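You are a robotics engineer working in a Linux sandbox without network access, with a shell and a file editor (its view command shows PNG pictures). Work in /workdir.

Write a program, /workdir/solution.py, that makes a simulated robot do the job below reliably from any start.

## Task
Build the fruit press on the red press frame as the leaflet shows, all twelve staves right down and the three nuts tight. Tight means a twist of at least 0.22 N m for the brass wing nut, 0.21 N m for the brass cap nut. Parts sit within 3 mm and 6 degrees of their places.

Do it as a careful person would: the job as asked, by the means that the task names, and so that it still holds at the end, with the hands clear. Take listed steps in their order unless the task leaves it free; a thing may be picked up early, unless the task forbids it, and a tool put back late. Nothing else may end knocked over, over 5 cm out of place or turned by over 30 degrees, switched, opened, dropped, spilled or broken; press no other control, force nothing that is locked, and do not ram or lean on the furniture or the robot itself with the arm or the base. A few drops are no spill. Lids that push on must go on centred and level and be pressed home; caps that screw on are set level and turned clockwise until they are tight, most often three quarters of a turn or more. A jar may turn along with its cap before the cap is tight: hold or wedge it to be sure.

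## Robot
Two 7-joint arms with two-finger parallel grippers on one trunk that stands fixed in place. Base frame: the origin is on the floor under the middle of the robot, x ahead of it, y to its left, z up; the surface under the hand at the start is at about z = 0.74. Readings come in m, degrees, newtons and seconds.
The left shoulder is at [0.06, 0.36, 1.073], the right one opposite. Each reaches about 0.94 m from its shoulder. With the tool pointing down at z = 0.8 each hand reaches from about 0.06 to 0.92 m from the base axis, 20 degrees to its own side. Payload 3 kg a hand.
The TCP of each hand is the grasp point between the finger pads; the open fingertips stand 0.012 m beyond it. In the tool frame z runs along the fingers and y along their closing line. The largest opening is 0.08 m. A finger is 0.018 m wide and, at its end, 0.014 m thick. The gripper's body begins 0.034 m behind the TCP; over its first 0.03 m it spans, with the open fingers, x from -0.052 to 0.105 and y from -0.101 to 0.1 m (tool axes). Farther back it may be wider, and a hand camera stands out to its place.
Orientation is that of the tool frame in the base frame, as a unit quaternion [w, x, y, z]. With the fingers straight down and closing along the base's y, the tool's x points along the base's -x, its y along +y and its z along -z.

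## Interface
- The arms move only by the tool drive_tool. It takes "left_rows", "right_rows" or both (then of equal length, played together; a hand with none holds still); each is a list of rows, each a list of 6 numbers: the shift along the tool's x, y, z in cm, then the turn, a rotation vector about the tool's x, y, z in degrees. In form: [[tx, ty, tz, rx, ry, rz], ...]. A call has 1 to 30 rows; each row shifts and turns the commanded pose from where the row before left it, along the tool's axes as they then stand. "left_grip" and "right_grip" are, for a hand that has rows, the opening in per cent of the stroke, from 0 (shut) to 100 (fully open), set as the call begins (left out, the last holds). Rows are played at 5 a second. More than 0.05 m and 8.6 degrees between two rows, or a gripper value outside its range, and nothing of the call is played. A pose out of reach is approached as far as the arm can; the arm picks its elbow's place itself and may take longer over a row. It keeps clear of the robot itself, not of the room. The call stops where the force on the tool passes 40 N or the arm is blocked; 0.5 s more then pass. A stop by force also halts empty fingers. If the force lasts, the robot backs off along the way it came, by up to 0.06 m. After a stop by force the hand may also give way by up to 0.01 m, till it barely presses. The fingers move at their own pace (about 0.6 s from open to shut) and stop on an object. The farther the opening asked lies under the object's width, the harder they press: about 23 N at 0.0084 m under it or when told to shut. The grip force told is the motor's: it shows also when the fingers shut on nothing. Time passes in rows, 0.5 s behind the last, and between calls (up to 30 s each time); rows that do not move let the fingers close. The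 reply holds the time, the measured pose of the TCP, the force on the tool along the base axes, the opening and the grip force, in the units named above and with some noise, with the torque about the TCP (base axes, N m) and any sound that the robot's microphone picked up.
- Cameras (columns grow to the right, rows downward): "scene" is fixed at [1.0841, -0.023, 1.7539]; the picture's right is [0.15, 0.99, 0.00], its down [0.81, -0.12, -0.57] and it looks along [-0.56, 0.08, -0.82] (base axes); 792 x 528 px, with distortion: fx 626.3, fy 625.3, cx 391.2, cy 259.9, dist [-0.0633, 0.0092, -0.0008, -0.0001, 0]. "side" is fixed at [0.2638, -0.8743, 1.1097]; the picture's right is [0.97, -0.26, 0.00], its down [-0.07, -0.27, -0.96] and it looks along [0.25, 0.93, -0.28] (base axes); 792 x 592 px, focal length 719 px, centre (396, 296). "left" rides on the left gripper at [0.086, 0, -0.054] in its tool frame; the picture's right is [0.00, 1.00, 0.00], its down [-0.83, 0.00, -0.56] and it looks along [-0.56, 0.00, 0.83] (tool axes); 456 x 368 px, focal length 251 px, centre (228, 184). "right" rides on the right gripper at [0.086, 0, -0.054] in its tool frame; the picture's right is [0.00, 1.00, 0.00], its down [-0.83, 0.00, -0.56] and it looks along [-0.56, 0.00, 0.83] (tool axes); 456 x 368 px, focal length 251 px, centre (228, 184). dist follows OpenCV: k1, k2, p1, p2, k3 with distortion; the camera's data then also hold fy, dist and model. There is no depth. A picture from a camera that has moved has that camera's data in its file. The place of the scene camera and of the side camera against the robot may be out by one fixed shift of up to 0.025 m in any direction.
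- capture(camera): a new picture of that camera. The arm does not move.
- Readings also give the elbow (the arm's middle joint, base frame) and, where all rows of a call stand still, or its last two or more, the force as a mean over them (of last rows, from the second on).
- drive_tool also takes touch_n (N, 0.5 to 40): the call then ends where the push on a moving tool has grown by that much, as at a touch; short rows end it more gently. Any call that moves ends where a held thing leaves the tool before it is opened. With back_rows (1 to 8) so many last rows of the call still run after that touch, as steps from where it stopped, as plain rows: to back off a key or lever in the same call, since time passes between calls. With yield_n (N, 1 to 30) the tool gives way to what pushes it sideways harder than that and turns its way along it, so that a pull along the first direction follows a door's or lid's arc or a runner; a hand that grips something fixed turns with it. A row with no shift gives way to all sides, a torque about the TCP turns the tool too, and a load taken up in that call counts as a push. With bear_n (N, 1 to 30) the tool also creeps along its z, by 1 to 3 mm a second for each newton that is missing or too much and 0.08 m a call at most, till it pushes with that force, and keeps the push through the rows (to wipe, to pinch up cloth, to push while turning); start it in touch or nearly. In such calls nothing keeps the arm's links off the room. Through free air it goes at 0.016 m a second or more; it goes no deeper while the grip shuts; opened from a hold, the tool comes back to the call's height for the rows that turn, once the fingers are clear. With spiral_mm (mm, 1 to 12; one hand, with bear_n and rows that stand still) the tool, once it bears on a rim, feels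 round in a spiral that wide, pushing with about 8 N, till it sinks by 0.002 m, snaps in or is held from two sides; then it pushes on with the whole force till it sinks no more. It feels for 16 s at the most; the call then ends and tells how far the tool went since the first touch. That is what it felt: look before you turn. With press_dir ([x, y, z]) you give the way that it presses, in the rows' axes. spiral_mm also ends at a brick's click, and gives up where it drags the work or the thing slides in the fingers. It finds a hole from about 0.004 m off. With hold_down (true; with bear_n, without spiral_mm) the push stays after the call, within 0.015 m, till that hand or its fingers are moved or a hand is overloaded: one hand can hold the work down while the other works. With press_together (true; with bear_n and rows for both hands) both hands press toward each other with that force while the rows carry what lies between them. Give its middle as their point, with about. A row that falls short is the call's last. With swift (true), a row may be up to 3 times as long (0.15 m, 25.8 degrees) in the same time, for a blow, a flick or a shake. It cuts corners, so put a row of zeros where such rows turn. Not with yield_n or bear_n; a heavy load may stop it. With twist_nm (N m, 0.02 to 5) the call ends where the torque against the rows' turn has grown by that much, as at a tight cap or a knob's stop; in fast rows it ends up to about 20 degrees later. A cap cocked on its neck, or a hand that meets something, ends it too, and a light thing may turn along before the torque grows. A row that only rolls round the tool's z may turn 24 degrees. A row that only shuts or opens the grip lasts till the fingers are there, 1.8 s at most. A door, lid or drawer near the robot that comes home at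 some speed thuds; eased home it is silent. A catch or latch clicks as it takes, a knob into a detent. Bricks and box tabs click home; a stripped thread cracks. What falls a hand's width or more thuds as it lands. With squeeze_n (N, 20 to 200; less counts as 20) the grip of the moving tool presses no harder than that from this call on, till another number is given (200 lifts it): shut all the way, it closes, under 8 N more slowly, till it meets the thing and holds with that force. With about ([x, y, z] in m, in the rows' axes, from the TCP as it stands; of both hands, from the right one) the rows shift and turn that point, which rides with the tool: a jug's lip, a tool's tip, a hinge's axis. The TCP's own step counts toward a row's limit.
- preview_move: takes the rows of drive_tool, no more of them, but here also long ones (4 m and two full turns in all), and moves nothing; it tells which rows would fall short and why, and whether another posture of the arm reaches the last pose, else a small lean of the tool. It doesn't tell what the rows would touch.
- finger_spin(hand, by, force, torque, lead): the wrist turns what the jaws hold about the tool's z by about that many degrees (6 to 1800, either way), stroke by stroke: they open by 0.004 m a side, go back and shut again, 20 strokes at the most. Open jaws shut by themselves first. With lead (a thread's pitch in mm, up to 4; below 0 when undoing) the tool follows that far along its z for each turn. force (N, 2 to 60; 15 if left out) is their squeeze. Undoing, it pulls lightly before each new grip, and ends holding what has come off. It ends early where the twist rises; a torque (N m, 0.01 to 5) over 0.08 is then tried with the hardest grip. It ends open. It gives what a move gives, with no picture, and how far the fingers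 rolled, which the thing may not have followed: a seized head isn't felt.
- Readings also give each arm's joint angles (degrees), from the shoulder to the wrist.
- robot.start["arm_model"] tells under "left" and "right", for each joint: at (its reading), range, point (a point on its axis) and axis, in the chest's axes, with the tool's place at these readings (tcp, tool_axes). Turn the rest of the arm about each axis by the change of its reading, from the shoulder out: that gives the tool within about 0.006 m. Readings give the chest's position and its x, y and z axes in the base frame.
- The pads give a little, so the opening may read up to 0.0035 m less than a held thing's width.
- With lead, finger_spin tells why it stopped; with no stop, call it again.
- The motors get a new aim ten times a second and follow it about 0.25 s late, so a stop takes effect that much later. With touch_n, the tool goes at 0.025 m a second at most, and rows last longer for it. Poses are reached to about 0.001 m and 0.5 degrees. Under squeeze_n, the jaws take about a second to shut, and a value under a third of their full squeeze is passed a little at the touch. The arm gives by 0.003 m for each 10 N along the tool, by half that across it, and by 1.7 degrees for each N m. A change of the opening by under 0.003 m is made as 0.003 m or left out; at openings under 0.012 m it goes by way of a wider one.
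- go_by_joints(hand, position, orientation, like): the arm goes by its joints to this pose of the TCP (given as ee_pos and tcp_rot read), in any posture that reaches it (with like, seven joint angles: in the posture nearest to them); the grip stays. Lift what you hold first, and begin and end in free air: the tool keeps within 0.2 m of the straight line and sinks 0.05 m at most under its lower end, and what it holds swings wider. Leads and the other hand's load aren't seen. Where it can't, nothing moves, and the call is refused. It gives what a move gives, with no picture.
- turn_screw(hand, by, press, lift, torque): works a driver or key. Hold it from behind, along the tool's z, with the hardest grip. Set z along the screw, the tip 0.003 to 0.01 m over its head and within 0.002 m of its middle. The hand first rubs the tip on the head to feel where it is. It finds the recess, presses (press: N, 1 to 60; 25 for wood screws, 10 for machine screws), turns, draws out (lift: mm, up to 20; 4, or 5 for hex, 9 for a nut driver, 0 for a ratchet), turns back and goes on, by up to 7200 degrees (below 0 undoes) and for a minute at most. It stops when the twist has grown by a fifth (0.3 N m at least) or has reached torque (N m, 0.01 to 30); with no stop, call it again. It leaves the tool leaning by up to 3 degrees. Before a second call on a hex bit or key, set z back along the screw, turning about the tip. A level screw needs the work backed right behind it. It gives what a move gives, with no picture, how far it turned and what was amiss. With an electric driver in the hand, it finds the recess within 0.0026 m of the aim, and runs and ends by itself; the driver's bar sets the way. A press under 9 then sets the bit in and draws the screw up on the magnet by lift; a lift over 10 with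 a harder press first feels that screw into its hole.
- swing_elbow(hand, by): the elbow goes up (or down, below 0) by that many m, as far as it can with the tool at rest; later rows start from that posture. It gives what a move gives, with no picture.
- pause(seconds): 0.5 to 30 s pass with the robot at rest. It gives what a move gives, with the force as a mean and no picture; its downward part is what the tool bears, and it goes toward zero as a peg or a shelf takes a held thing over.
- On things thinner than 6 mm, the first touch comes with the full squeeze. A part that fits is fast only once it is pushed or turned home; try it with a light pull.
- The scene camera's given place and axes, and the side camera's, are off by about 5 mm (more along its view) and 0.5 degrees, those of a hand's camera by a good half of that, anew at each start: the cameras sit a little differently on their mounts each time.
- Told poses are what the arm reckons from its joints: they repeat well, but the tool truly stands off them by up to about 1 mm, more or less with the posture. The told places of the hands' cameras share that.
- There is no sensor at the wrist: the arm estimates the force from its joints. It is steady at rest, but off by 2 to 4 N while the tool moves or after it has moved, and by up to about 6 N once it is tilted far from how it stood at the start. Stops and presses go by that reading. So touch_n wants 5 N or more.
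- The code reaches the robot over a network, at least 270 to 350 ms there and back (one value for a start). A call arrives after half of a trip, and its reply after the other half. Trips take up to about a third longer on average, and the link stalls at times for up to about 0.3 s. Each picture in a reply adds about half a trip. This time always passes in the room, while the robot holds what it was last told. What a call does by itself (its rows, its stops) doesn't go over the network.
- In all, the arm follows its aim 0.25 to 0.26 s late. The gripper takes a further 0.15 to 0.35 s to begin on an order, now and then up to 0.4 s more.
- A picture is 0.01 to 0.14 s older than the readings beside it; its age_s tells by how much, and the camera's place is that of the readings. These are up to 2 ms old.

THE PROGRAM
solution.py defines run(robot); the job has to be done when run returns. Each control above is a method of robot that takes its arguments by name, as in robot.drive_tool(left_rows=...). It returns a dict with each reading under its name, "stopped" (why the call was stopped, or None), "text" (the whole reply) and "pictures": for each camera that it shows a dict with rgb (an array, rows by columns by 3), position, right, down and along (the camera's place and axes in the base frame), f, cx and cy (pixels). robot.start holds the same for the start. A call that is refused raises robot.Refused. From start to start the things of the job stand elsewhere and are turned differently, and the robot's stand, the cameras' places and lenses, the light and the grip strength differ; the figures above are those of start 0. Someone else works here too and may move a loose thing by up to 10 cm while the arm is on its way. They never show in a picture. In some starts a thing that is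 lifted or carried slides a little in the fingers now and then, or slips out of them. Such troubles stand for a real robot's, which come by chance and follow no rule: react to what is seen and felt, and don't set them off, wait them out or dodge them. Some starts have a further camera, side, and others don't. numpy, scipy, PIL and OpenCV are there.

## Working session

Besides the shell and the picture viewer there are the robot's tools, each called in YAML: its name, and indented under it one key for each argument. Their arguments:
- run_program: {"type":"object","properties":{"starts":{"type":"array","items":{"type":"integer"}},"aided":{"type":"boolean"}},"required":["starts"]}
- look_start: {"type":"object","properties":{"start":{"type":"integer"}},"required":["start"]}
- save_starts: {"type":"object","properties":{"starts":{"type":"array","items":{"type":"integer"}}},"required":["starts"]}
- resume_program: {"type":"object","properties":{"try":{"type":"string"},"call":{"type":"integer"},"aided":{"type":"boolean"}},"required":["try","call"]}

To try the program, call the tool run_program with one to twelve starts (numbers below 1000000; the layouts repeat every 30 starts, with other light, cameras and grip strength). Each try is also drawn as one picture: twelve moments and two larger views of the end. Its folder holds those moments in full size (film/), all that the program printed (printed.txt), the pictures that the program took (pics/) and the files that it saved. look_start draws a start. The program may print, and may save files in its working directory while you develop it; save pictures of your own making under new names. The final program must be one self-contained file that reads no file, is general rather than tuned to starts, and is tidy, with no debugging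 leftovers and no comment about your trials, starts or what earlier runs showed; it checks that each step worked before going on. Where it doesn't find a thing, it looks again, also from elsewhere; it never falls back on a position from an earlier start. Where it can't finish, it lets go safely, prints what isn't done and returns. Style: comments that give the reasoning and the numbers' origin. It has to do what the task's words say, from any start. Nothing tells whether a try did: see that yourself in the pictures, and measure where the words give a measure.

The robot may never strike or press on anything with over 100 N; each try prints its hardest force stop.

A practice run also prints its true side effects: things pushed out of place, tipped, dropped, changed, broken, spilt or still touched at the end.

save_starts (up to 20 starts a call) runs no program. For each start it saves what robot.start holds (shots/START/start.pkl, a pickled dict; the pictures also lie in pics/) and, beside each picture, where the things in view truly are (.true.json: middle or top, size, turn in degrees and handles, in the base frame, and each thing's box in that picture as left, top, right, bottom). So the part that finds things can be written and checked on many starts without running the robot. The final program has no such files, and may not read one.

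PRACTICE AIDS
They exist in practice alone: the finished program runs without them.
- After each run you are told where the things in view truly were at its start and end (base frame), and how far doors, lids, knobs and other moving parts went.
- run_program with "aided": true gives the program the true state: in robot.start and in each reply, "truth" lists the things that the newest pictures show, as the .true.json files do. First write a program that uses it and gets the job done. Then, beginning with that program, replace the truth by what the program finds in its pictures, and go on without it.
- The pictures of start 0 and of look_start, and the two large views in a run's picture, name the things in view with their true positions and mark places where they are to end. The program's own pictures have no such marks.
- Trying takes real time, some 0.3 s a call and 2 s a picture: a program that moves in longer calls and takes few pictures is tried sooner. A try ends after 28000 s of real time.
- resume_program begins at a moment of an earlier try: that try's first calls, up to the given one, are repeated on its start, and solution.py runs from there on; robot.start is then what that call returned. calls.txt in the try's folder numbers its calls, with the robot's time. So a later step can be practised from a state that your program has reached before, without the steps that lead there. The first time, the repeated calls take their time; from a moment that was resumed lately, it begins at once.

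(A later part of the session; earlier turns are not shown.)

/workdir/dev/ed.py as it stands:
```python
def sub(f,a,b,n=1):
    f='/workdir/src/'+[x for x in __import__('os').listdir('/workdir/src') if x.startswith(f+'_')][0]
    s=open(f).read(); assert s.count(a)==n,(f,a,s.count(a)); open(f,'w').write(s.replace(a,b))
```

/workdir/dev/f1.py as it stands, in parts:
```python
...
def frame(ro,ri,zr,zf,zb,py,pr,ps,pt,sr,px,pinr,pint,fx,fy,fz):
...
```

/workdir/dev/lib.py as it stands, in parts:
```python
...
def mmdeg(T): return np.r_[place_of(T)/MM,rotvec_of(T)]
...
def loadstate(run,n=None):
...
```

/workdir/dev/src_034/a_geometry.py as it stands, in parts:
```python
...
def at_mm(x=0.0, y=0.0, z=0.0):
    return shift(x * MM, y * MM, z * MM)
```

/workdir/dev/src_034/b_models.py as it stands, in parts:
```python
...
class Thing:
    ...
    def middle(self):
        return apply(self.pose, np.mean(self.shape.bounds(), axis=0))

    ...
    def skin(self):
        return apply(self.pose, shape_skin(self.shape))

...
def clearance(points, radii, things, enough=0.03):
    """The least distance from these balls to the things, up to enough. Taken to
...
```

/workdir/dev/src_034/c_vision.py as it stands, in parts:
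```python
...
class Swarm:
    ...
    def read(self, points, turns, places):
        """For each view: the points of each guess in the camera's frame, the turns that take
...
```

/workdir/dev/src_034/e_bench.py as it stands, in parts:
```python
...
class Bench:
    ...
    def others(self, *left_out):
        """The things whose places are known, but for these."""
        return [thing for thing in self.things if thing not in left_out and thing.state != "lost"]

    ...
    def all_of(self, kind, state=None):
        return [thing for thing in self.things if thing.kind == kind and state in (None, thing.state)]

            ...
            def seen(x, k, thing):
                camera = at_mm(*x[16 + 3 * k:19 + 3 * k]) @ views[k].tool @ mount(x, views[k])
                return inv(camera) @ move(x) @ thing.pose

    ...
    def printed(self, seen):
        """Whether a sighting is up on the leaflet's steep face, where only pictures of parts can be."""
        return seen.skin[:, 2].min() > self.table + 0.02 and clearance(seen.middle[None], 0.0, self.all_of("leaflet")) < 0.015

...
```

```bash
cd /workdir; cat dev/lib.py; cat dev/final.sh dev/build.sh
```

```text
import pickle,sys,glob,time,os,json
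for _f in sorted(glob.glob('/workdir/src/[a-z]_*.py')): exec(compile(open(_f).read(),_f,'exec'))
np.set_printoptions(precision=3,suppress=True,linewidth=200)
class R: pass
def fake(s):
    r=R();r.start=pickle.load(open(f'/workdir/shots/{s%30}/start.pkl','rb'));return r
def survey(d):
    c,out,truth=pickle.load(open(d+'/views.pkl','rb'));r=fake(int(d.split('start')[-1]));arms={h:Arm(r,h) for h in('left','right')};vs=[]
    for h,pose,gap,pic in out:
        a=arms[h];a.pose=pose;a.gap=gap;vs.append(View(pic,a))
    return c,arms,vs,truth
def row(ims):
    h=max(i.shape[0] for i in ims);return np.hstack([cv2.copyMakeBorder(i,0,h-i.shape[0],0,4,0) for i in ims])
def col(ims):
    w=max(i.shape[1] for i in ims);return np.vstack([cv2.copyMakeBorder(i,0,4,0,w-i.shape[1],0) for i in ims])
def grid(ims,n): return col([row(ims[k:k+n]) for k in range(0,len(ims),n)])
def draw(v,things,at=None,size=None,scale=2,fingers=False,text='',block=None,gamma=1,dot=8):
    size=size or v.image.shape[1::-1]
    o=np.zeros(2) if at is None else np.round(v.pixels(apply(inv(v.camera),at))-np.array(size)/2)
    im=cv2.warpAffine(v.image[...,::-1].copy(),np.array([[scale,0,-o[0]*scale],[0,scale,-o[1]*scale]],float),(int(size[0]*scale),int(size[1]*scale)),flags=cv2.INTER_CUBIC)
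    im=(255*(np.clip(im,0,255)/255.)**gamma).astype('u1');B=v.blockers(things if block is None else block)
    for sh,T in v.blockers(things)[0 if fingers else 1:]:
        P,_=v.edges(sh,T,B if sh is not v.fingers else [])
        for q in (v.pixels(apply(T,P))-o)*scale: cv2.circle(im,tuple(int(a) for a in np.round(q*8)),dot,(0,255,0),-1,cv2.LINE_AA,3)
    cv2.putText(im,text,(2,14),0,.45,(0,255,255),1);return im
def loadview(run,n):
    d=pickle.load(open(f'/workdir/runs/{run}/view{n:04d}.pkl','rb'));a=Arm(fake(int(run.split('start')[-1])),d['side']);a.pose,a.gap,a.mount,a.hold=d['tool'],d['gap'],d['mount'],d['hold']
    things=[Thing(*t) for t in d['things']];a.load=None if d['load'] is None else things[d['load']]
    return View(d['pic'],a),things
def views(run): return [int(f[-8:-4]) for f in sorted(glob.glob(f'/workdir/runs/{run}/view0*.pkl'))]
def mmdeg(T): return np.r_[place_of(T)/MM,rotvec_of(T)]
def say(*a): print(*a)
def loadstate(run,n=None):
    f=sorted(glob.glob(f'/workdir/runs/{run}*/state*.pkl'))[-1] if n is None else glob.glob(f'/workdir/runs/{run}*/state{n:04d}.pkl')[0]
    d=pickle.load(open(f,'rb'));r=R();r.start=d['start'];shop=Press(r);shop.things=[]
    for t in d['things']:
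        o=Thing(t['kind'],t['pose']); t.pop('rating',0); o.__dict__.update(t); shop.things.append(o)
    shop.frame=shop.things[d['frame']]; shop.table=d['table']; shop.active=shop.arms[d['active']=='right']
    for a,(m,h,l,r) in zip(shop.arms,d['arms']):
        a.mount,a.hold,a.load=m,h,None if l is None else shop.things[l]; a.read(r)
    return shop
def blame(s,arm,pose,gap,thing,lifts=(0,.02,.05)):
    q=arm.natural(pose)
    if q is None: return 'reach'
    P,r=arm.balls(pose,q,gap,False);c=[(round(min(clearance(P+l*Z,r,[t]) for l in lifts)*1000,1),t.kind) for t in s.others(thing)]
    return sorted(c)[:2],round(arm.slack(q)),round(((P[:,2]-r).min()-s.table)*1000,1)
def layout(n):
    s=Press(fake(n));s.things=[Thing(*t) for t in pickle.load(open('/workdir/dev/layouts.pkl','rb'))[n] if t[1][0,3]>.05];s.frame=s.things[2];return s
def advance(s,stage):
    cage,head=s.all_of('cage')[0],s.all_of('head')[0]
    if stage>=1: cage.pose=s.frame.pose@at_mm(z=45)@turn(Z*90)
    if stage>=2:
        for k,t in enumerate(s.all_of('stave')): t.pose=cage.pose@turn(Z*(15+30*k))@at_mm(x=66)
    if stage>=3: head.pose=s.frame.pose@at_mm(z=142)@turn(Z*90)
def table_of(T): return Thing('surround',[t for t in T if t.kind=='frame'][0].pose,'fixed')
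def surveyed(run):
    n=int(sorted(glob.glob(f'/workdir/runs/{run}/state*.pkl'))[0][-8:-4]);s=loadstate(run,n);V=[loadview(run,k)[0] for k in views(run) if k<=n]
    for v in V: v.arm.mount=s.arms[v.arm.side=='right'].mount
    return s,V
cd /workdir; cat src/[a-z]_*.py | grep -v '#DEV$' > solution.py; python3 -m py_compile solution.py && grep -nE "say\(|save\(|mmdeg|DEV" solution.py; wc -l solution.py
cd /workdir; cat src/[a-z]_*.py "$@" > solution.py
```

```bash
cd /workdir; cat src/e_bench.py; cat dev/t32.py
```

```text
# --------------------------------------------------------------------------
# The bench: what stands where, and how a hand gets about among it.
# --------------------------------------------------------------------------

TABLE = 0.74
# The turn after which a part is the same, and the parts that are the same either way up.
SYMMETRY = {"cage": 180, "stave": 180, "head": 180, "collar": 0.01, "wing nut": 180, "handle": 90, "cap nut": 36}
REVERSIBLE = ("stave", "collar", "handle")
# Large parts first: once known, they can't be taken for small ones.
LOOSE_PARTS = ("head", "cage", "handle", "cap nut", "wing nut", "wing nut", "collar", "collar")


class Bench:
    def __init__(self, robot):
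        self.robot = robot
        self.arms = [Arm(robot, "left"), Arm(robot, "right")]
        self.things = [Thing("pedestal", arm.shoulder, "fixed") for arm in self.arms]
        self.frame = None
        self.table = TABLE
        self.active = None

    def others(self, *left_out):
        """The things whose places are known, but for these."""
        return [thing for thing in self.things if thing not in left_out and thing.state != "lost"]

    def obstacles(self, arm):
        """What a hand has to keep off on its way. A lost part may be stuck fast in its seat."""
        seats = [Thing(thing.kind, thing.seat) for thing in self.things if thing.state == "lost" and thing.seat is not None]
        return [*self.others(arm.load), *seats, arm.berth]

    def all_of(self, kind, state=None):
        return [thing for thing in self.things if thing.kind == kind and state in (None, thing.state)]

    def arm_at(self, place):
        """The arm on whose side a place lies."""
        return self.arms[int(place[1] < 0)]

    # ---- getting about

    def route(self, arm, goal, gap):
        """Poses up and across to over goal, or None. The way across is the lowest
        one that stays 15 mm off everything, which covers the arm's lag. A long
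        way also clears the tallest loose part, wherever that may stand by now."""
        target = arm.natural(goal)
        if target is None:
            return None
        things, step = self.obstacles(arm), 0.03 if arm.load else 0.042
        lowest = min(arm.pose[2, 3], goal[2, 3])
        if norm((place_of(goal) - place_of(arm.pose))[:2]) > 0.12:
            hanging = arm.pose[2, 3] - arm.balls(arm.pose, arm.joints, gap)[0][:, 2].min()
            lowest = max(lowest, self.table + SPINDLE_TOP * MM + 0.015 + hanging)
        for height in lowest + np.arange(0.0, 0.4, 0.02):
            up, over = (lifted(pose, max(0.0, height - pose[2, 3])) for pose in (arm.pose, goal))
            start = joints = arm.solve(up, arm.joints, 12)
            for pose in between(up, over, 0.1, 20.0):
                joints = arm.solve(pose, joints, 8)
            if joints is None:
                continue
            # Of the ways round, take the one that the wrist's last joint has room for.
            turns, joints = round(arm.roll_sign * (target[6] - joints[6]) / 360), start
            for pose in between(up, over, 0.02, 8.0, turns):
                joints = arm.solve(pose, joints)
                if arm.slack(joints) < 0 or clearance(*arm.balls(pose, joints, gap), things, 0.015) < 0.015:
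                    break
            else:
                # A row at rest at the corner keeps the lagging arm from cutting it.
                rise = between(arm.pose, up, step) + [up] if height > arm.pose[2, 3] + MM else []
                return rise + between(up, over, step, 8.0, turns)
        return None

    def travel(self, arm, goal, opening=None, swivel=0.0):
        """Takes a hand through free air to goal; the other one makes room first."""
        if self.active is not arm:
            self.park(self.arms[arm is self.arms[0]])
            self.active = arm
        self.fly(arm, goal, opening, swivel)

    def fly(self, arm, goal, opening=None, swivel=0.0):
        def leg(poses):
            if not arm.follow(poses, opening):
                raise Trouble(f"the {arm.side} hand was stopped on its way: {arm.stopped}")
            miss = inv(poses[-1]) @ arm.pose
            if norm(place_of(miss)) > 0.008 or norm(rotvec_of(miss)) > 3.0:
                raise Trouble(f"the {arm.side} hand fell short of its goal")

        across = self.route(arm, goal, max(arm.gap, opening or 0.0))
        if across is None:
            raise Trouble(f"the {arm.side} hand has no free way")
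        leg(across)
        arm.place_elbow(goal, swivel)
        if arm.pose[2, 3] > goal[2, 3] + 2 * MM:
            leg(between(arm.pose, goal, 0.022))

    def park(self, arm):
        rest = hand_pose((0.42, arm.sign * 0.58, self.table + 0.41))
        if norm(place_of(rest) - place_of(arm.pose)) > 0.02:
            self.fly(arm, rest)

    # ---- looking

    def look_at(self, arm, target, distance, yaw, pitch):
        """A picture with target in its middle, or None if the hand can't get there from above."""
        pose = arm.viewpoint(target, distance, yaw, pitch)
        joints, things = arm.natural(pose), self.obstacles(arm)
        for rise in np.arange(0.0, max(0.01, self.table + 0.33 - pose[2, 3]), 0.03):
            joints = arm.solve(lifted(pose, rise), joints)
            if joints is None:
                return None
            points, radii = arm.balls(lifted(pose, rise), joints, STROKE)
            if min(clearance(points, radii, things), (points[:, 2] - radii).min() - self.table) < 0.02:
                return None
        if self.route(arm, pose, STROKE) is None:
            return None
        self.travel(arm, pose, STROKE)
        return arm.look()

    def look_closely(self, thing):
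        """Up to four pictures of a thing, from different sides where little hides it."""
        distance, others, points = 0.2 + 2 * thing.radius, self.others(thing), thing.skin
        near, stances, views = self.arm_at(thing.middle), [], []
        for arm, yaw, pitch, further in itertools.product(self.arms, range(-180, 180, 30), (-25, 0, 20), (0, 0.1)):
            eye = place_of(arm.viewpoint(thing.middle, distance + further, yaw, pitch) @ arm.mount)
            hidden = np.any([other.shape.hides(apply(inv(other.pose), points), apply(inv(other.pose), eye))
                             for other in others], axis=0)
            stances.append((hidden.mean() + 0.4 * (arm is not near) + 2 * further + abs(yaw + 45) / 900 + abs(pitch) / 200,
                            unit(eye - thing.middle), (arm, thing.middle, distance + further, yaw, pitch)))
        sides = []
        for price, side, stance in sorted(stances, key=lambda item: item[0]):
            if len(views) < 4 and price < 1.1 and all(side @ other < 0.8 for other in sides):
                view = self.look_at(*stance)
                views, sides = views + [view] * bool(view), sides + [side] * bool(view)
        return views

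    def look_round(self, arm):
        """Pictures of the arm's own side of the table, then of the frame from round
        about: seen from several sides, it shows how the camera sits on the hand."""
        views = [self.look_at(arm, apply(self.frame.pose, (x, arm.sign * y, 0.02)), *stance)
                 for x, y, *stance in ((0, 0.4, 0.45, 0, -25), (-0.05, 0, 0.42, 0, -25),
                                       (0, 0, 0.42, -45, 0), (0, 0, 0.42, -100, -5))]
        return [view for view in views if view]

    def survey(self):
        """Finds the frame, calibrates both hand cameras on it and finds all parts."""
        self.things, self.frame, views = self.all_of("pedestal"), None, []
        for arm in self.arms:
            views += [self.first_look(arm), *self.look_round(arm)]
        self.calibrate(views)
        middle = place_of(self.frame.pose)
        for leaflet in find("leaflet", views, self.others(), middle + 0.3 * X, 0.25, 1):
            if leaflet.convincing:
                self.things.append(Thing("leaflet", leaflet.pose, "fixed"))
        for kind in LOOSE_PARTS:
            found = find(kind, views, self.others(), middle, 0.75, 1 if kind in ("head", "cage") else 3)
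            say('survey', kind, [(np.round((thing.middle - middle)[:2] / MM), round(float(thing.rating), 2)) for thing in found], found and found[0].upright)  #DEV
            self.things.append(Thing(kind, self.frame.pose, "lost"))
            if found and found[0].convincing:
                self.adopt(self.things[-1], found[0])
        for thing in self.things:
            if thing.state == "lost":
                self.search(thing, views)

    def first_look(self, arm):
        for y in (0.1, -0.1, 0.3):
            view = self.look_at(arm, np.array([0.5, arm.sign * y, TABLE]), 0.52, 0, -25)
            if view is None or calibrate_on_pads(view) < 0.55:
                continue
            if self.frame is None:
                found = find("frame", [view], self.things, np.array([0.55, 0, TABLE]), 0.45, 1)
                if not found or found[0].edges < 0.55:
                    continue
                self.add_frame(found[0].pose, view)
            return view
        raise Trouble("the press frame was not found")

    def add_frame(self, pose, view):
        """The frame looks much the same from behind; the racks, which stand nearer
        to its spout's end, tell its front."""
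        def racks(frame):
            return [Thing("rack", frame @ at_mm(RACK_X, side * RACK_Y), "fixed") for side in (1, -1)]

        def rating(frame):
            return sum(sighting("rack", rack.pose, [view], [Thing("frame", frame)]).rating for rack in racks(frame))

        self.frame = Thing("frame", max(pose, pose @ turn(Z * 180), key=rating), "fixed")
        say('front', round(rating(self.frame.pose), 2), round(rating(self.frame.pose @ turn(Z * 180)), 2), round(yaw_of(self.frame.pose)))  #DEV
        self.things.append(self.frame)
        for rack in racks(self.frame.pose):
            self.things += [rack, *(Thing("stave", rack.pose @ at_mm((k - 2.5) * RACK_PITCH, 0, RACK_FLOOR))
                                    for k in range(6))]

    def calibrate(self, views):
        """One fit of both mounts and of the frame with its racks. Each picture may
        also be off by itself, as the told poses are."""
        rig = [thing for thing in self.things if thing.kind in ("frame", "rack", "stave")]
        for reaches in ((5, 3), (3, 2, 1.5)):
            mounts, frame = [arm.mount for arm in self.arms], self.frame.pose

            def mount(x, view):
                k = self.arms.index(view.arm)
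                return mounts[k] @ nudge(x[6 * k:6 * k + 6])

            def move(x):
                return frame @ nudge([*x[12:15], 0, 0, x[15]]) @ inv(frame)

            def seen(x, k, thing):
                camera = at_mm(*x[16 + 3 * k:19 + 3 * k]) @ views[k].tool @ mount(x, views[k])
                return inv(camera) @ move(x) @ thing.pose

            sights = [(view, thing.shape, functools.partial(seen, k=k, thing=thing), view.blockers(self.others(thing)))
                      for k, view in enumerate(views) for thing in rig if thing.kind != "stave"]
            sights += [(view, pad_shape(view.gap), lambda x, view=view: inv(mount(x, view)), [])
                       for view in {view.arm: view for view in views[::-1]}.values()]
            fit = Fit(sights, [2, 2, 2, 0.5, 0.5, 0.5] * 2 + [5, 5, 3, 1] + [0.4] * 3 * len(views), reaches)
            for view in {view.arm: view for view in views}.values():
                view.arm.mount = mount(fit.x, view)
            for thing in rig:
                thing.pose = move(fit.x) @ thing.pose
        self.table = self.frame.pose[2, 3]
        say('calibrated', place_of(self.frame.pose) / MM, round(yaw_of(self.frame.pose), 2), round(fit.match, 2), len(views))  #DEV
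        if fit.match < 0.55:
            raise Trouble("the cameras could not be calibrated on the frame")

    def adopt(self, thing, seen):
        """Takes a sighting's pose for a thing's. Of the poses that look the
        same, it keeps the one that is right way up and nearest the old one."""
        upend = thing.kind in REVERSIBLE and seen.pose[:3, 2] @ (Z + 0.3 * thing.pose[:3, 2]) < 0
        pose = seen.upended() if upend else seen.pose
        yaw = yaw_of(inv(thing.pose) @ pose)
        thing.pose, thing.state = pose @ turn(Z * (wrap(yaw, SYMMETRY[thing.kind]) - yaw)), "loose"
        if thing.on_its_side:       # the fingers level its wings as they shut
            thing.pose = thing.pose @ turn(Z * -np.degrees(np.arctan2(*thing.pose[2, :2])))

    def spot(self, thing, views, reach):
        """Updates a loose thing's pose if the pictures show it where it was, or on
        the table within reach of that; tells whether they do."""
        others = self.others(thing)
        seen = [recognise(thing, views, others)]
        # A poor match may be only a part of the thing, or a nut that lies otherwise.
        if reach and (seen[0].rating < 0.65 or thing.kind == "wing nut"):
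            seen += find(thing.kind, views, others, np.array([*thing.middle[:2], self.table]), reach, 2)
        best = max(seen, key=lambda candidate: (candidate.convincing, candidate.rating))
        say('spot', thing.kind, [f'{c.edges:.2f}/{c.colour:.2f}' for c in seen], mmdeg(inv(thing.pose) @ best.pose))  #DEV
        if best.convincing:
            self.adopt(thing, best)
        return best.convincing

    def guess(self, kind, views, others, place, reach):
        """The best sighting of a part within reach of a place. One that rests on the
        table in a usual way is preferred, as the fit then had less freedom."""
        place = np.array([*place[:2], self.table])
        anyhow = locate(kind, views, [*others, Thing("surround", self.frame.pose)], place, reach)
        return max([anyhow, *find(kind, views, others, place, reach, 2)],
                   key=lambda seen: seen.rating - 0.03 * (seen is anyhow))

    def search(self, thing, views=()):
        """Finds a thing that is not where it was, however it lies: in the pictures at
        hand, round its last place, all over the table, then low in under the tray."""
        thing.state, last, middle = "lost", np.array([*thing.middle[:2], self.table]), place_of(self.frame.pose)
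        if views and self.follow_up(thing, views, middle, 0.8):
            return
        high, low = ((0.42, 0, -25), (0.45, -50, 0), (0.42, -110, -15)), ((0.38, 0, 25), (0.38, -60, 25), (0.38, -120, 25))
        rounds = [(last, high)] + [(middle + (x, y, 0), high) for y in (0.15, 0.5, -0.15, -0.5) for x in (-0.12, 0.18)]
        rounds += [(middle + (0, y, 0), low) for y in (0.02, -0.02) if thing.kind not in ("cage", "head")]
        for place, stances in rounds:
            arm = self.arms[int(place[1] < middle[1])] if stances is low else self.arm_at(place)
            views = [view for stance in stances if (view := self.look_at(arm, place, *stance))]
            if views and self.follow_up(thing, views, place, 0.35):
                return
        raise Stuck(f"the {thing.kind} was not found")

    def printed(self, seen):
        """Whether a sighting is up on the leaflet's steep face, where only pictures of parts can be."""
        return seen.skin[:, 2].min() > self.table + 0.02 and clearance(seen.middle[None], 0.0, self.all_of("leaflet")) < 0.015

    def follow_up(self, thing, views, place, reach):
        """Looks closely at the best few sightings of a lost thing, till one proves right."""
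        others, wrong = self.others(thing), []
        for _ in range(3):
            rough = self.guess(thing.kind, views, others + wrong, place, reach)
            say('guess', thing.kind, (rough.middle - place_of(self.frame.pose)) / MM, f'tilt {tilt_of(rough.pose):.0f} {rough.edges:.2f}/{rough.colour:.2f}')  #DEV
            if rough.rating < 0.33 or rough.colour < 0.2:
                break
            self.adopt(thing, rough)
            try:
                close = self.look_closely(thing) + best_views(thing, views, others)[:1]
            finally:
                thing.state = "lost"
            seen = max(self.guess(thing.kind, close, others, rough.middle, 0.04 + thing.radius),
                       sighting(thing.kind, rough.pose, best_views(rough, close, others), others, FREE),
                       key=lambda candidate: candidate.rating)
            say('close', len(close), (seen.middle - place_of(self.frame.pose)) / MM, f'tilt {tilt_of(seen.pose):.0f} {seen.edges:.2f}/{seen.colour:.2f}')  #DEV
            if seen.convincing and seen.colour > 0.3 and not self.printed(seen):
                self.adopt(thing, seen)
                return True
            wrong.append(rough)
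        return False

    def review(self):
        """Checks where all loose things are, as one may have fallen or been knocked or moved."""
        views = [view for arm in self.arms for view in self.look_round(arm)]
        for thing in self.things:
            if (thing.state == "loose" and sum(view.share(thing, self.others(thing)) for view in views) > 0.6
                    and not self.spot(thing, views, 0)):
                thing.state = "lost"
        for thing in sorted(self.things, key=lambda thing: -thing.radius):
            if thing.state == "lost":
                with contextlib.suppress(Stuck):
                    self.search(thing, views)
exec(open('/workdir/dev/lib.py').read())
r=fake(0); ims=[]
for cam in ('scene',):
    p=r.start['pictures'][cam]; im=cv2.resize(p['rgb'][...,::-1].copy(),None,fx=1.5,fy=1.5)
    Rm=np.array([p['right'],p['down'],p['along']])
    for side in ('left','right'):
        a=Arm(r,side); P,rad=a.balls(a.pose,a.joints,a.gap)
        for q,ra in zip(P[-10:],rad[-10:]):
            c=Rm@(q-np.array(p['position'])); uv=c[:2]/c[2]; uv=uv*(1-0.0633*(uv@uv))*p['f']+(p['cx'],p['cy'])
            cv2.circle(im,tuple(int(x) for x in uv*1.5),int(ra/c[2]*p['f']*1.5),(0,255,0),1)
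    ims.append(im[:420])
cv2.imwrite('/workdir/v/a.png',col(ims))
```

```bash
cd /workdir; cat > dev/t33.py <<'EOF'
exec(open('/workdir/dev/lib.py').read())
s=loadstate('033_start71')
for t in s.things:
    if t.kind in('leaflet','frame','collar'): print(t.kind,t.state,mmdeg(t.pose))
print(s.table)
for p in [(0.837,0.132,0.85)]:
    print(clearance(np.array([p]),0.0,s.all_of('leaflet')))
EOF
OMP_NUM_THREADS=1 python3 dev/t33.py; grep -n "leaflet" src/*.py; grep -nE "guess|close |calibrated" runs/033_start71/say.txt | tail -40; grep calibrated runs/033_*/say.txt
```

```text
frame fixed [549.98   -0.304 740.138  -0.047  -0.172  -0.041]
leaflet fixed [707.692 -63.568 740.933  -0.245   0.145  -4.934]
collar loose [833.513 132.292 847.456  10.08   54.181  11.051]
collar built in [549.473 124.859 939.535   0.      0.     45.234]
0.7401376142655453
0.03
src/b_models.py:160:def leaflet_shape():
src/b_models.py:251:SHAPES = {"frame": frame_shape(), "rack": rack_shape(), "leaflet": leaflet_shape(),
src/c_vision.py:275:    "leaflet": Looks("white", np.vstack([spread_out([0.58 * z], range(-195, 196, 65), z) for z in (15, 70)]),
src/e_bench.py:151:        for leaflet in find("leaflet", views, self.others(), middle + 0.3 * X, 0.25, 1):
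src/e_bench.py:152:            if leaflet.convincing:
src/e_bench.py:153:                self.things.append(Thing("leaflet", leaflet.pose, "fixed"))
src/e_bench.py:274:        """Whether a sighting is up on the leaflet's steep face, where only pictures of parts can be."""
src/e_bench.py:275:        return seen.skin[:, 2].min() > self.table + 0.02 and clearance(seen.middle[None], 0.0, self.all_of("leaflet")) < 0.015
src/h_press.py:4:# The leaflet's steps.
205:[624 1513s] guess collar [ 191.8 -326.9 83.8] tilt 33 0.68/0.86
206:[634 1539s] close 5 [ 253.1 -303.9 236.4] tilt 73 0.70/0.81
209:[641 1560s] guess collar [ 320.5 -272.6 0.1] tilt 156 0.41/0.52
210:[644 1566s] close 2 [ 321.1 -272.7 -1.4] tilt 160 0.37/0.55
211:[644 1566s] guess collar [ 320.2 -230.9 6.4] tilt 151 0.40/0.43
212:[646 1571s] close 2 [ 320.1 -275.9 3.9] tilt 0 0.32/0.57
213:[646 1571s] guess collar [ 322.1 -252.7 0.7] tilt 167 0.30/0.69
214:[648 1576s] close 2 [ 320.2 -276.3 4. ] tilt 0 0.31/0.54
215:[658 1598s] guess collar [-260.3 376.8 3.8] tilt 0 0.28/0.44
216:[673 1635s] close 5 [-262.8 337.6 3.8] tilt 0 0.30/0.49
217:[673 1635s] guess collar [-259.5 405.2 4. ] tilt 0 0.25/0.52
218:[691 1684s] close 5 [-260.1 359.3 4.1] tilt 0 0.29/0.44
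219:[691 1684s] guess collar [-260.2 420.3 4. ] tilt 0 0.27/0.39
220:[699 1708s] guess collar [351.5 119.8 2.8] tilt 161 0.32/0.58
221:[701 1713s] close 2 [351.3 120.3 3.4] tilt 158 0.29/0.59
222:[701 1713s] guess collar [348.4 89. 4. ] tilt 0 0.14/0.53
223:[703 1718s] close 2 [350.2 121.5 8.2] tilt 142 0.29/0.59
224:[703 1718s] guess collar [345.6 63.4 2.5] tilt 27 0.32/0.67
225:[705 1722s] close 2 [351.7 119.9 1.8] tilt 164 0.28/0.61
226:[713 1738s] guess collar [166.7 281.5 111.6] tilt 28 0.62/0.56
227:[726 1771s] close 5 [202.4 269.9 176.5] tilt 92 0.16/0.20
228:[726 1771s] guess collar [-81.3 710.8 3.8] tilt 0 0.25/0.42
229:[743 1817s] close 5 [-80.9 710.2 2.6] tilt 8 0.20/0.20
230:[743 1817s] guess collar [-61.5 710.9 4. ] tilt 0 0.24/0.43
231:[756 1856s] close 5 [-64.8 707.6 4.1] tilt 0 0.20/0.37
232:[763 1874s] guess collar [ 26.8 711.1 3.8] tilt 0 0.25/0.46
233:[777 1907s] close 5 [-19.7 708.5 4. ] tilt 0 0.19/0.38
234:[777 1907s] guess collar [ 62.4 711.1 3.9] tilt 0 0.24/0.46
235:[792 1949s] close 5 [ 32.5 708.9 4.3] tilt 0 0.22/0.39
236:[792 1949s] guess collar [ 85.8 710.7 3.9] tilt 0 0.28/0.50
237:[807 1990s] close 5 [ 85.4 759.2 4.2] tilt 0 0.21/0.45
238:[816 2012s] guess collar [ 213.7 -284.8 69.2] tilt 31 0.69/0.80
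239:[826 2036s] close 5 [ 300.7 -275.2 9.6] tilt 140 0.28/0.47
240:[826 2036s] guess collar [ 95.4 -234.2 14. ] tilt 97 0.74/0.15
241:[830 2050s] guess collar [ 315.4 -275. 4.5] tilt 140 0.42/0.55
242:[837 2065s] close 3 [ 316.3 -275.5 4.2] tilt 144 0.36/0.62
243:[837 2065s] guess collar [ 318.6 -252.2 4. ] tilt 0 0.26/0.85
244:[840 2074s] close 2 [ 313.7 -276.3 8.8] tilt 130 0.34/0.62
245:[840 2074s] guess collar [231.3 125.6 109.8] tilt 60 0.57/0.25
246:[855 2116s] close 5 [286.8 132.3 109.6] tilt 55 0.61/0.49
runs/033_start60/say.txt:[25 48s] calibrated [549.6 -0.1 740.3] 0.0 0.85 10
runs/033_start61/say.txt:[25 49s] calibrated [ 650.1 -150. 739.6] 0.06 0.82 9
runs/033_start62/say.txt:[28 51s] calibrated [499.8 -49.2 740.1] 0.14 0.88 10
runs/033_start63/say.txt:[25 47s] calibrated [599.9 -99.2 739.8] 0.03 0.85 10
runs/033_start65/say.txt:[27 50s] calibrated [550.1 -49. 740.4] 0.03 0.83 10
runs/033_start66/say.txt:[25 49s] calibrated [ 550. -100.7 740.3] -0.12 0.81 10
runs/033_start67/say.txt:[26 50s] calibrated [549.5 -50.9 740.2] -0.07 0.89 10
runs/033_start68/say.txt:[25 48s] calibrated [599.6 0.8 739.8] 0.11 0.84 10
runs/033_start69/say.txt:[27 50s] calibrated [ 549.6 -149.1 740. ] 0.1 0.77 10
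runs/033_start70/say.txt:[27 53s] calibrated [499.6 0.5 740.3] 0.08 0.79 10
runs/033_start71/say.txt:[26 50s] calibrated [550. -0.3 740.1] -0.04 0.86 10
runs/033_start72/say.txt:[30 56s] calibrated [450.2 0.3 740.6] 0.0 0.83 10
```

```bash
cd /workdir; cat > /tmp/e.py <<'EOF'
exec(open('/workdir/dev/ed.py').read())
sub('e','''    def printed(self, seen):
        """Whether a sighting is up on the leaflet's steep face, where only pictures of parts can be."""
        return seen.skin[:, 2].min() > self.table + 0.02 and clearance(seen.middle[None], 0.0, self.all_of("leaflet")) < 0.015
''','''    def borne(self, seen):
        """Whether a sighting rests on something, as the parts pictured in the leaflet don't."""
        bearers = self.others(*self.all_of("leaflet"))
        return seen.skin[:, 2].min() < self.table + 0.02 or clearance(seen.skin, 0.0, bearers) < 0.012
''')
sub('e','and not self.printed(seen):','and self.borne(seen):')
EOF
python3 /tmp/e.py; grep -n "def clearance" -A22 src/*.py | cut -d- -f3- | head -40; cat > dev/t33.py <<'EOF'
exec(open('/workdir/dev/lib.py').read())
s=loadstate('033_start71')
c=[t for t in s.things if t.kind=='collar'][0]; c.state='lost'
print(s.borne(c))
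c.pose=s.frame.pose@at_mm(80,20,45); print(s.borne(c))
c.pose=s.frame.pose@at_mm(0,80,199.5); print(s.borne(c))
c.pose=s.frame.pose@at_mm(0,380,0); print(s.borne(c))
EOF
OMP_NUM_THREADS=1 python3 dev/t33.py
```

```text
src/b_models.py:312:def clearance(points, radii, things, enough=0.03):
    """The least distance from these balls to the things, up to enough. Taken to
    the solids' face planes, it errs on the safe side near corners."""
    least, columns = enough, np.vstack([points.T, np.ones(len(points))]).astype(np.float32)
    radii = np.broadcast_to(radii, len(points))
    for thing in things:
        if least < 0:
            break
        local = inv(thing.pose)[:3].astype(np.float32) @ columns
        low, high = np.float32(thing.shape.bounds())[..., None]
        near = np.maximum(low - local, local - high).max(axis=0) - radii < least
        if near.any():
            normals, offsets, starts = thing.shape.planes()
            gaps = np.maximum.reduceat(local[:, near].T @ np.float32(normals.T) - np.float32(offsets), starts, axis=1)
            least = min(least, float((gaps.min(axis=1) - radii[near]).min()))
    return least
False
True
True
True
```

```bash
cd /workdir; sh dev/build.sh dev/harness.py; python3 -m py_compile solution.py && rm -rf dev/src_034 && cp -r src dev/src_034; OMP_NUM_THREADS=1 timeout 500 python3 dev/dry.py 3 2>&1 | tail -5
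```

```text
3 cpu 25 sim 716 picks 23 stave|1.06/1.23|20 wing|1.22/1.43|0|R
```

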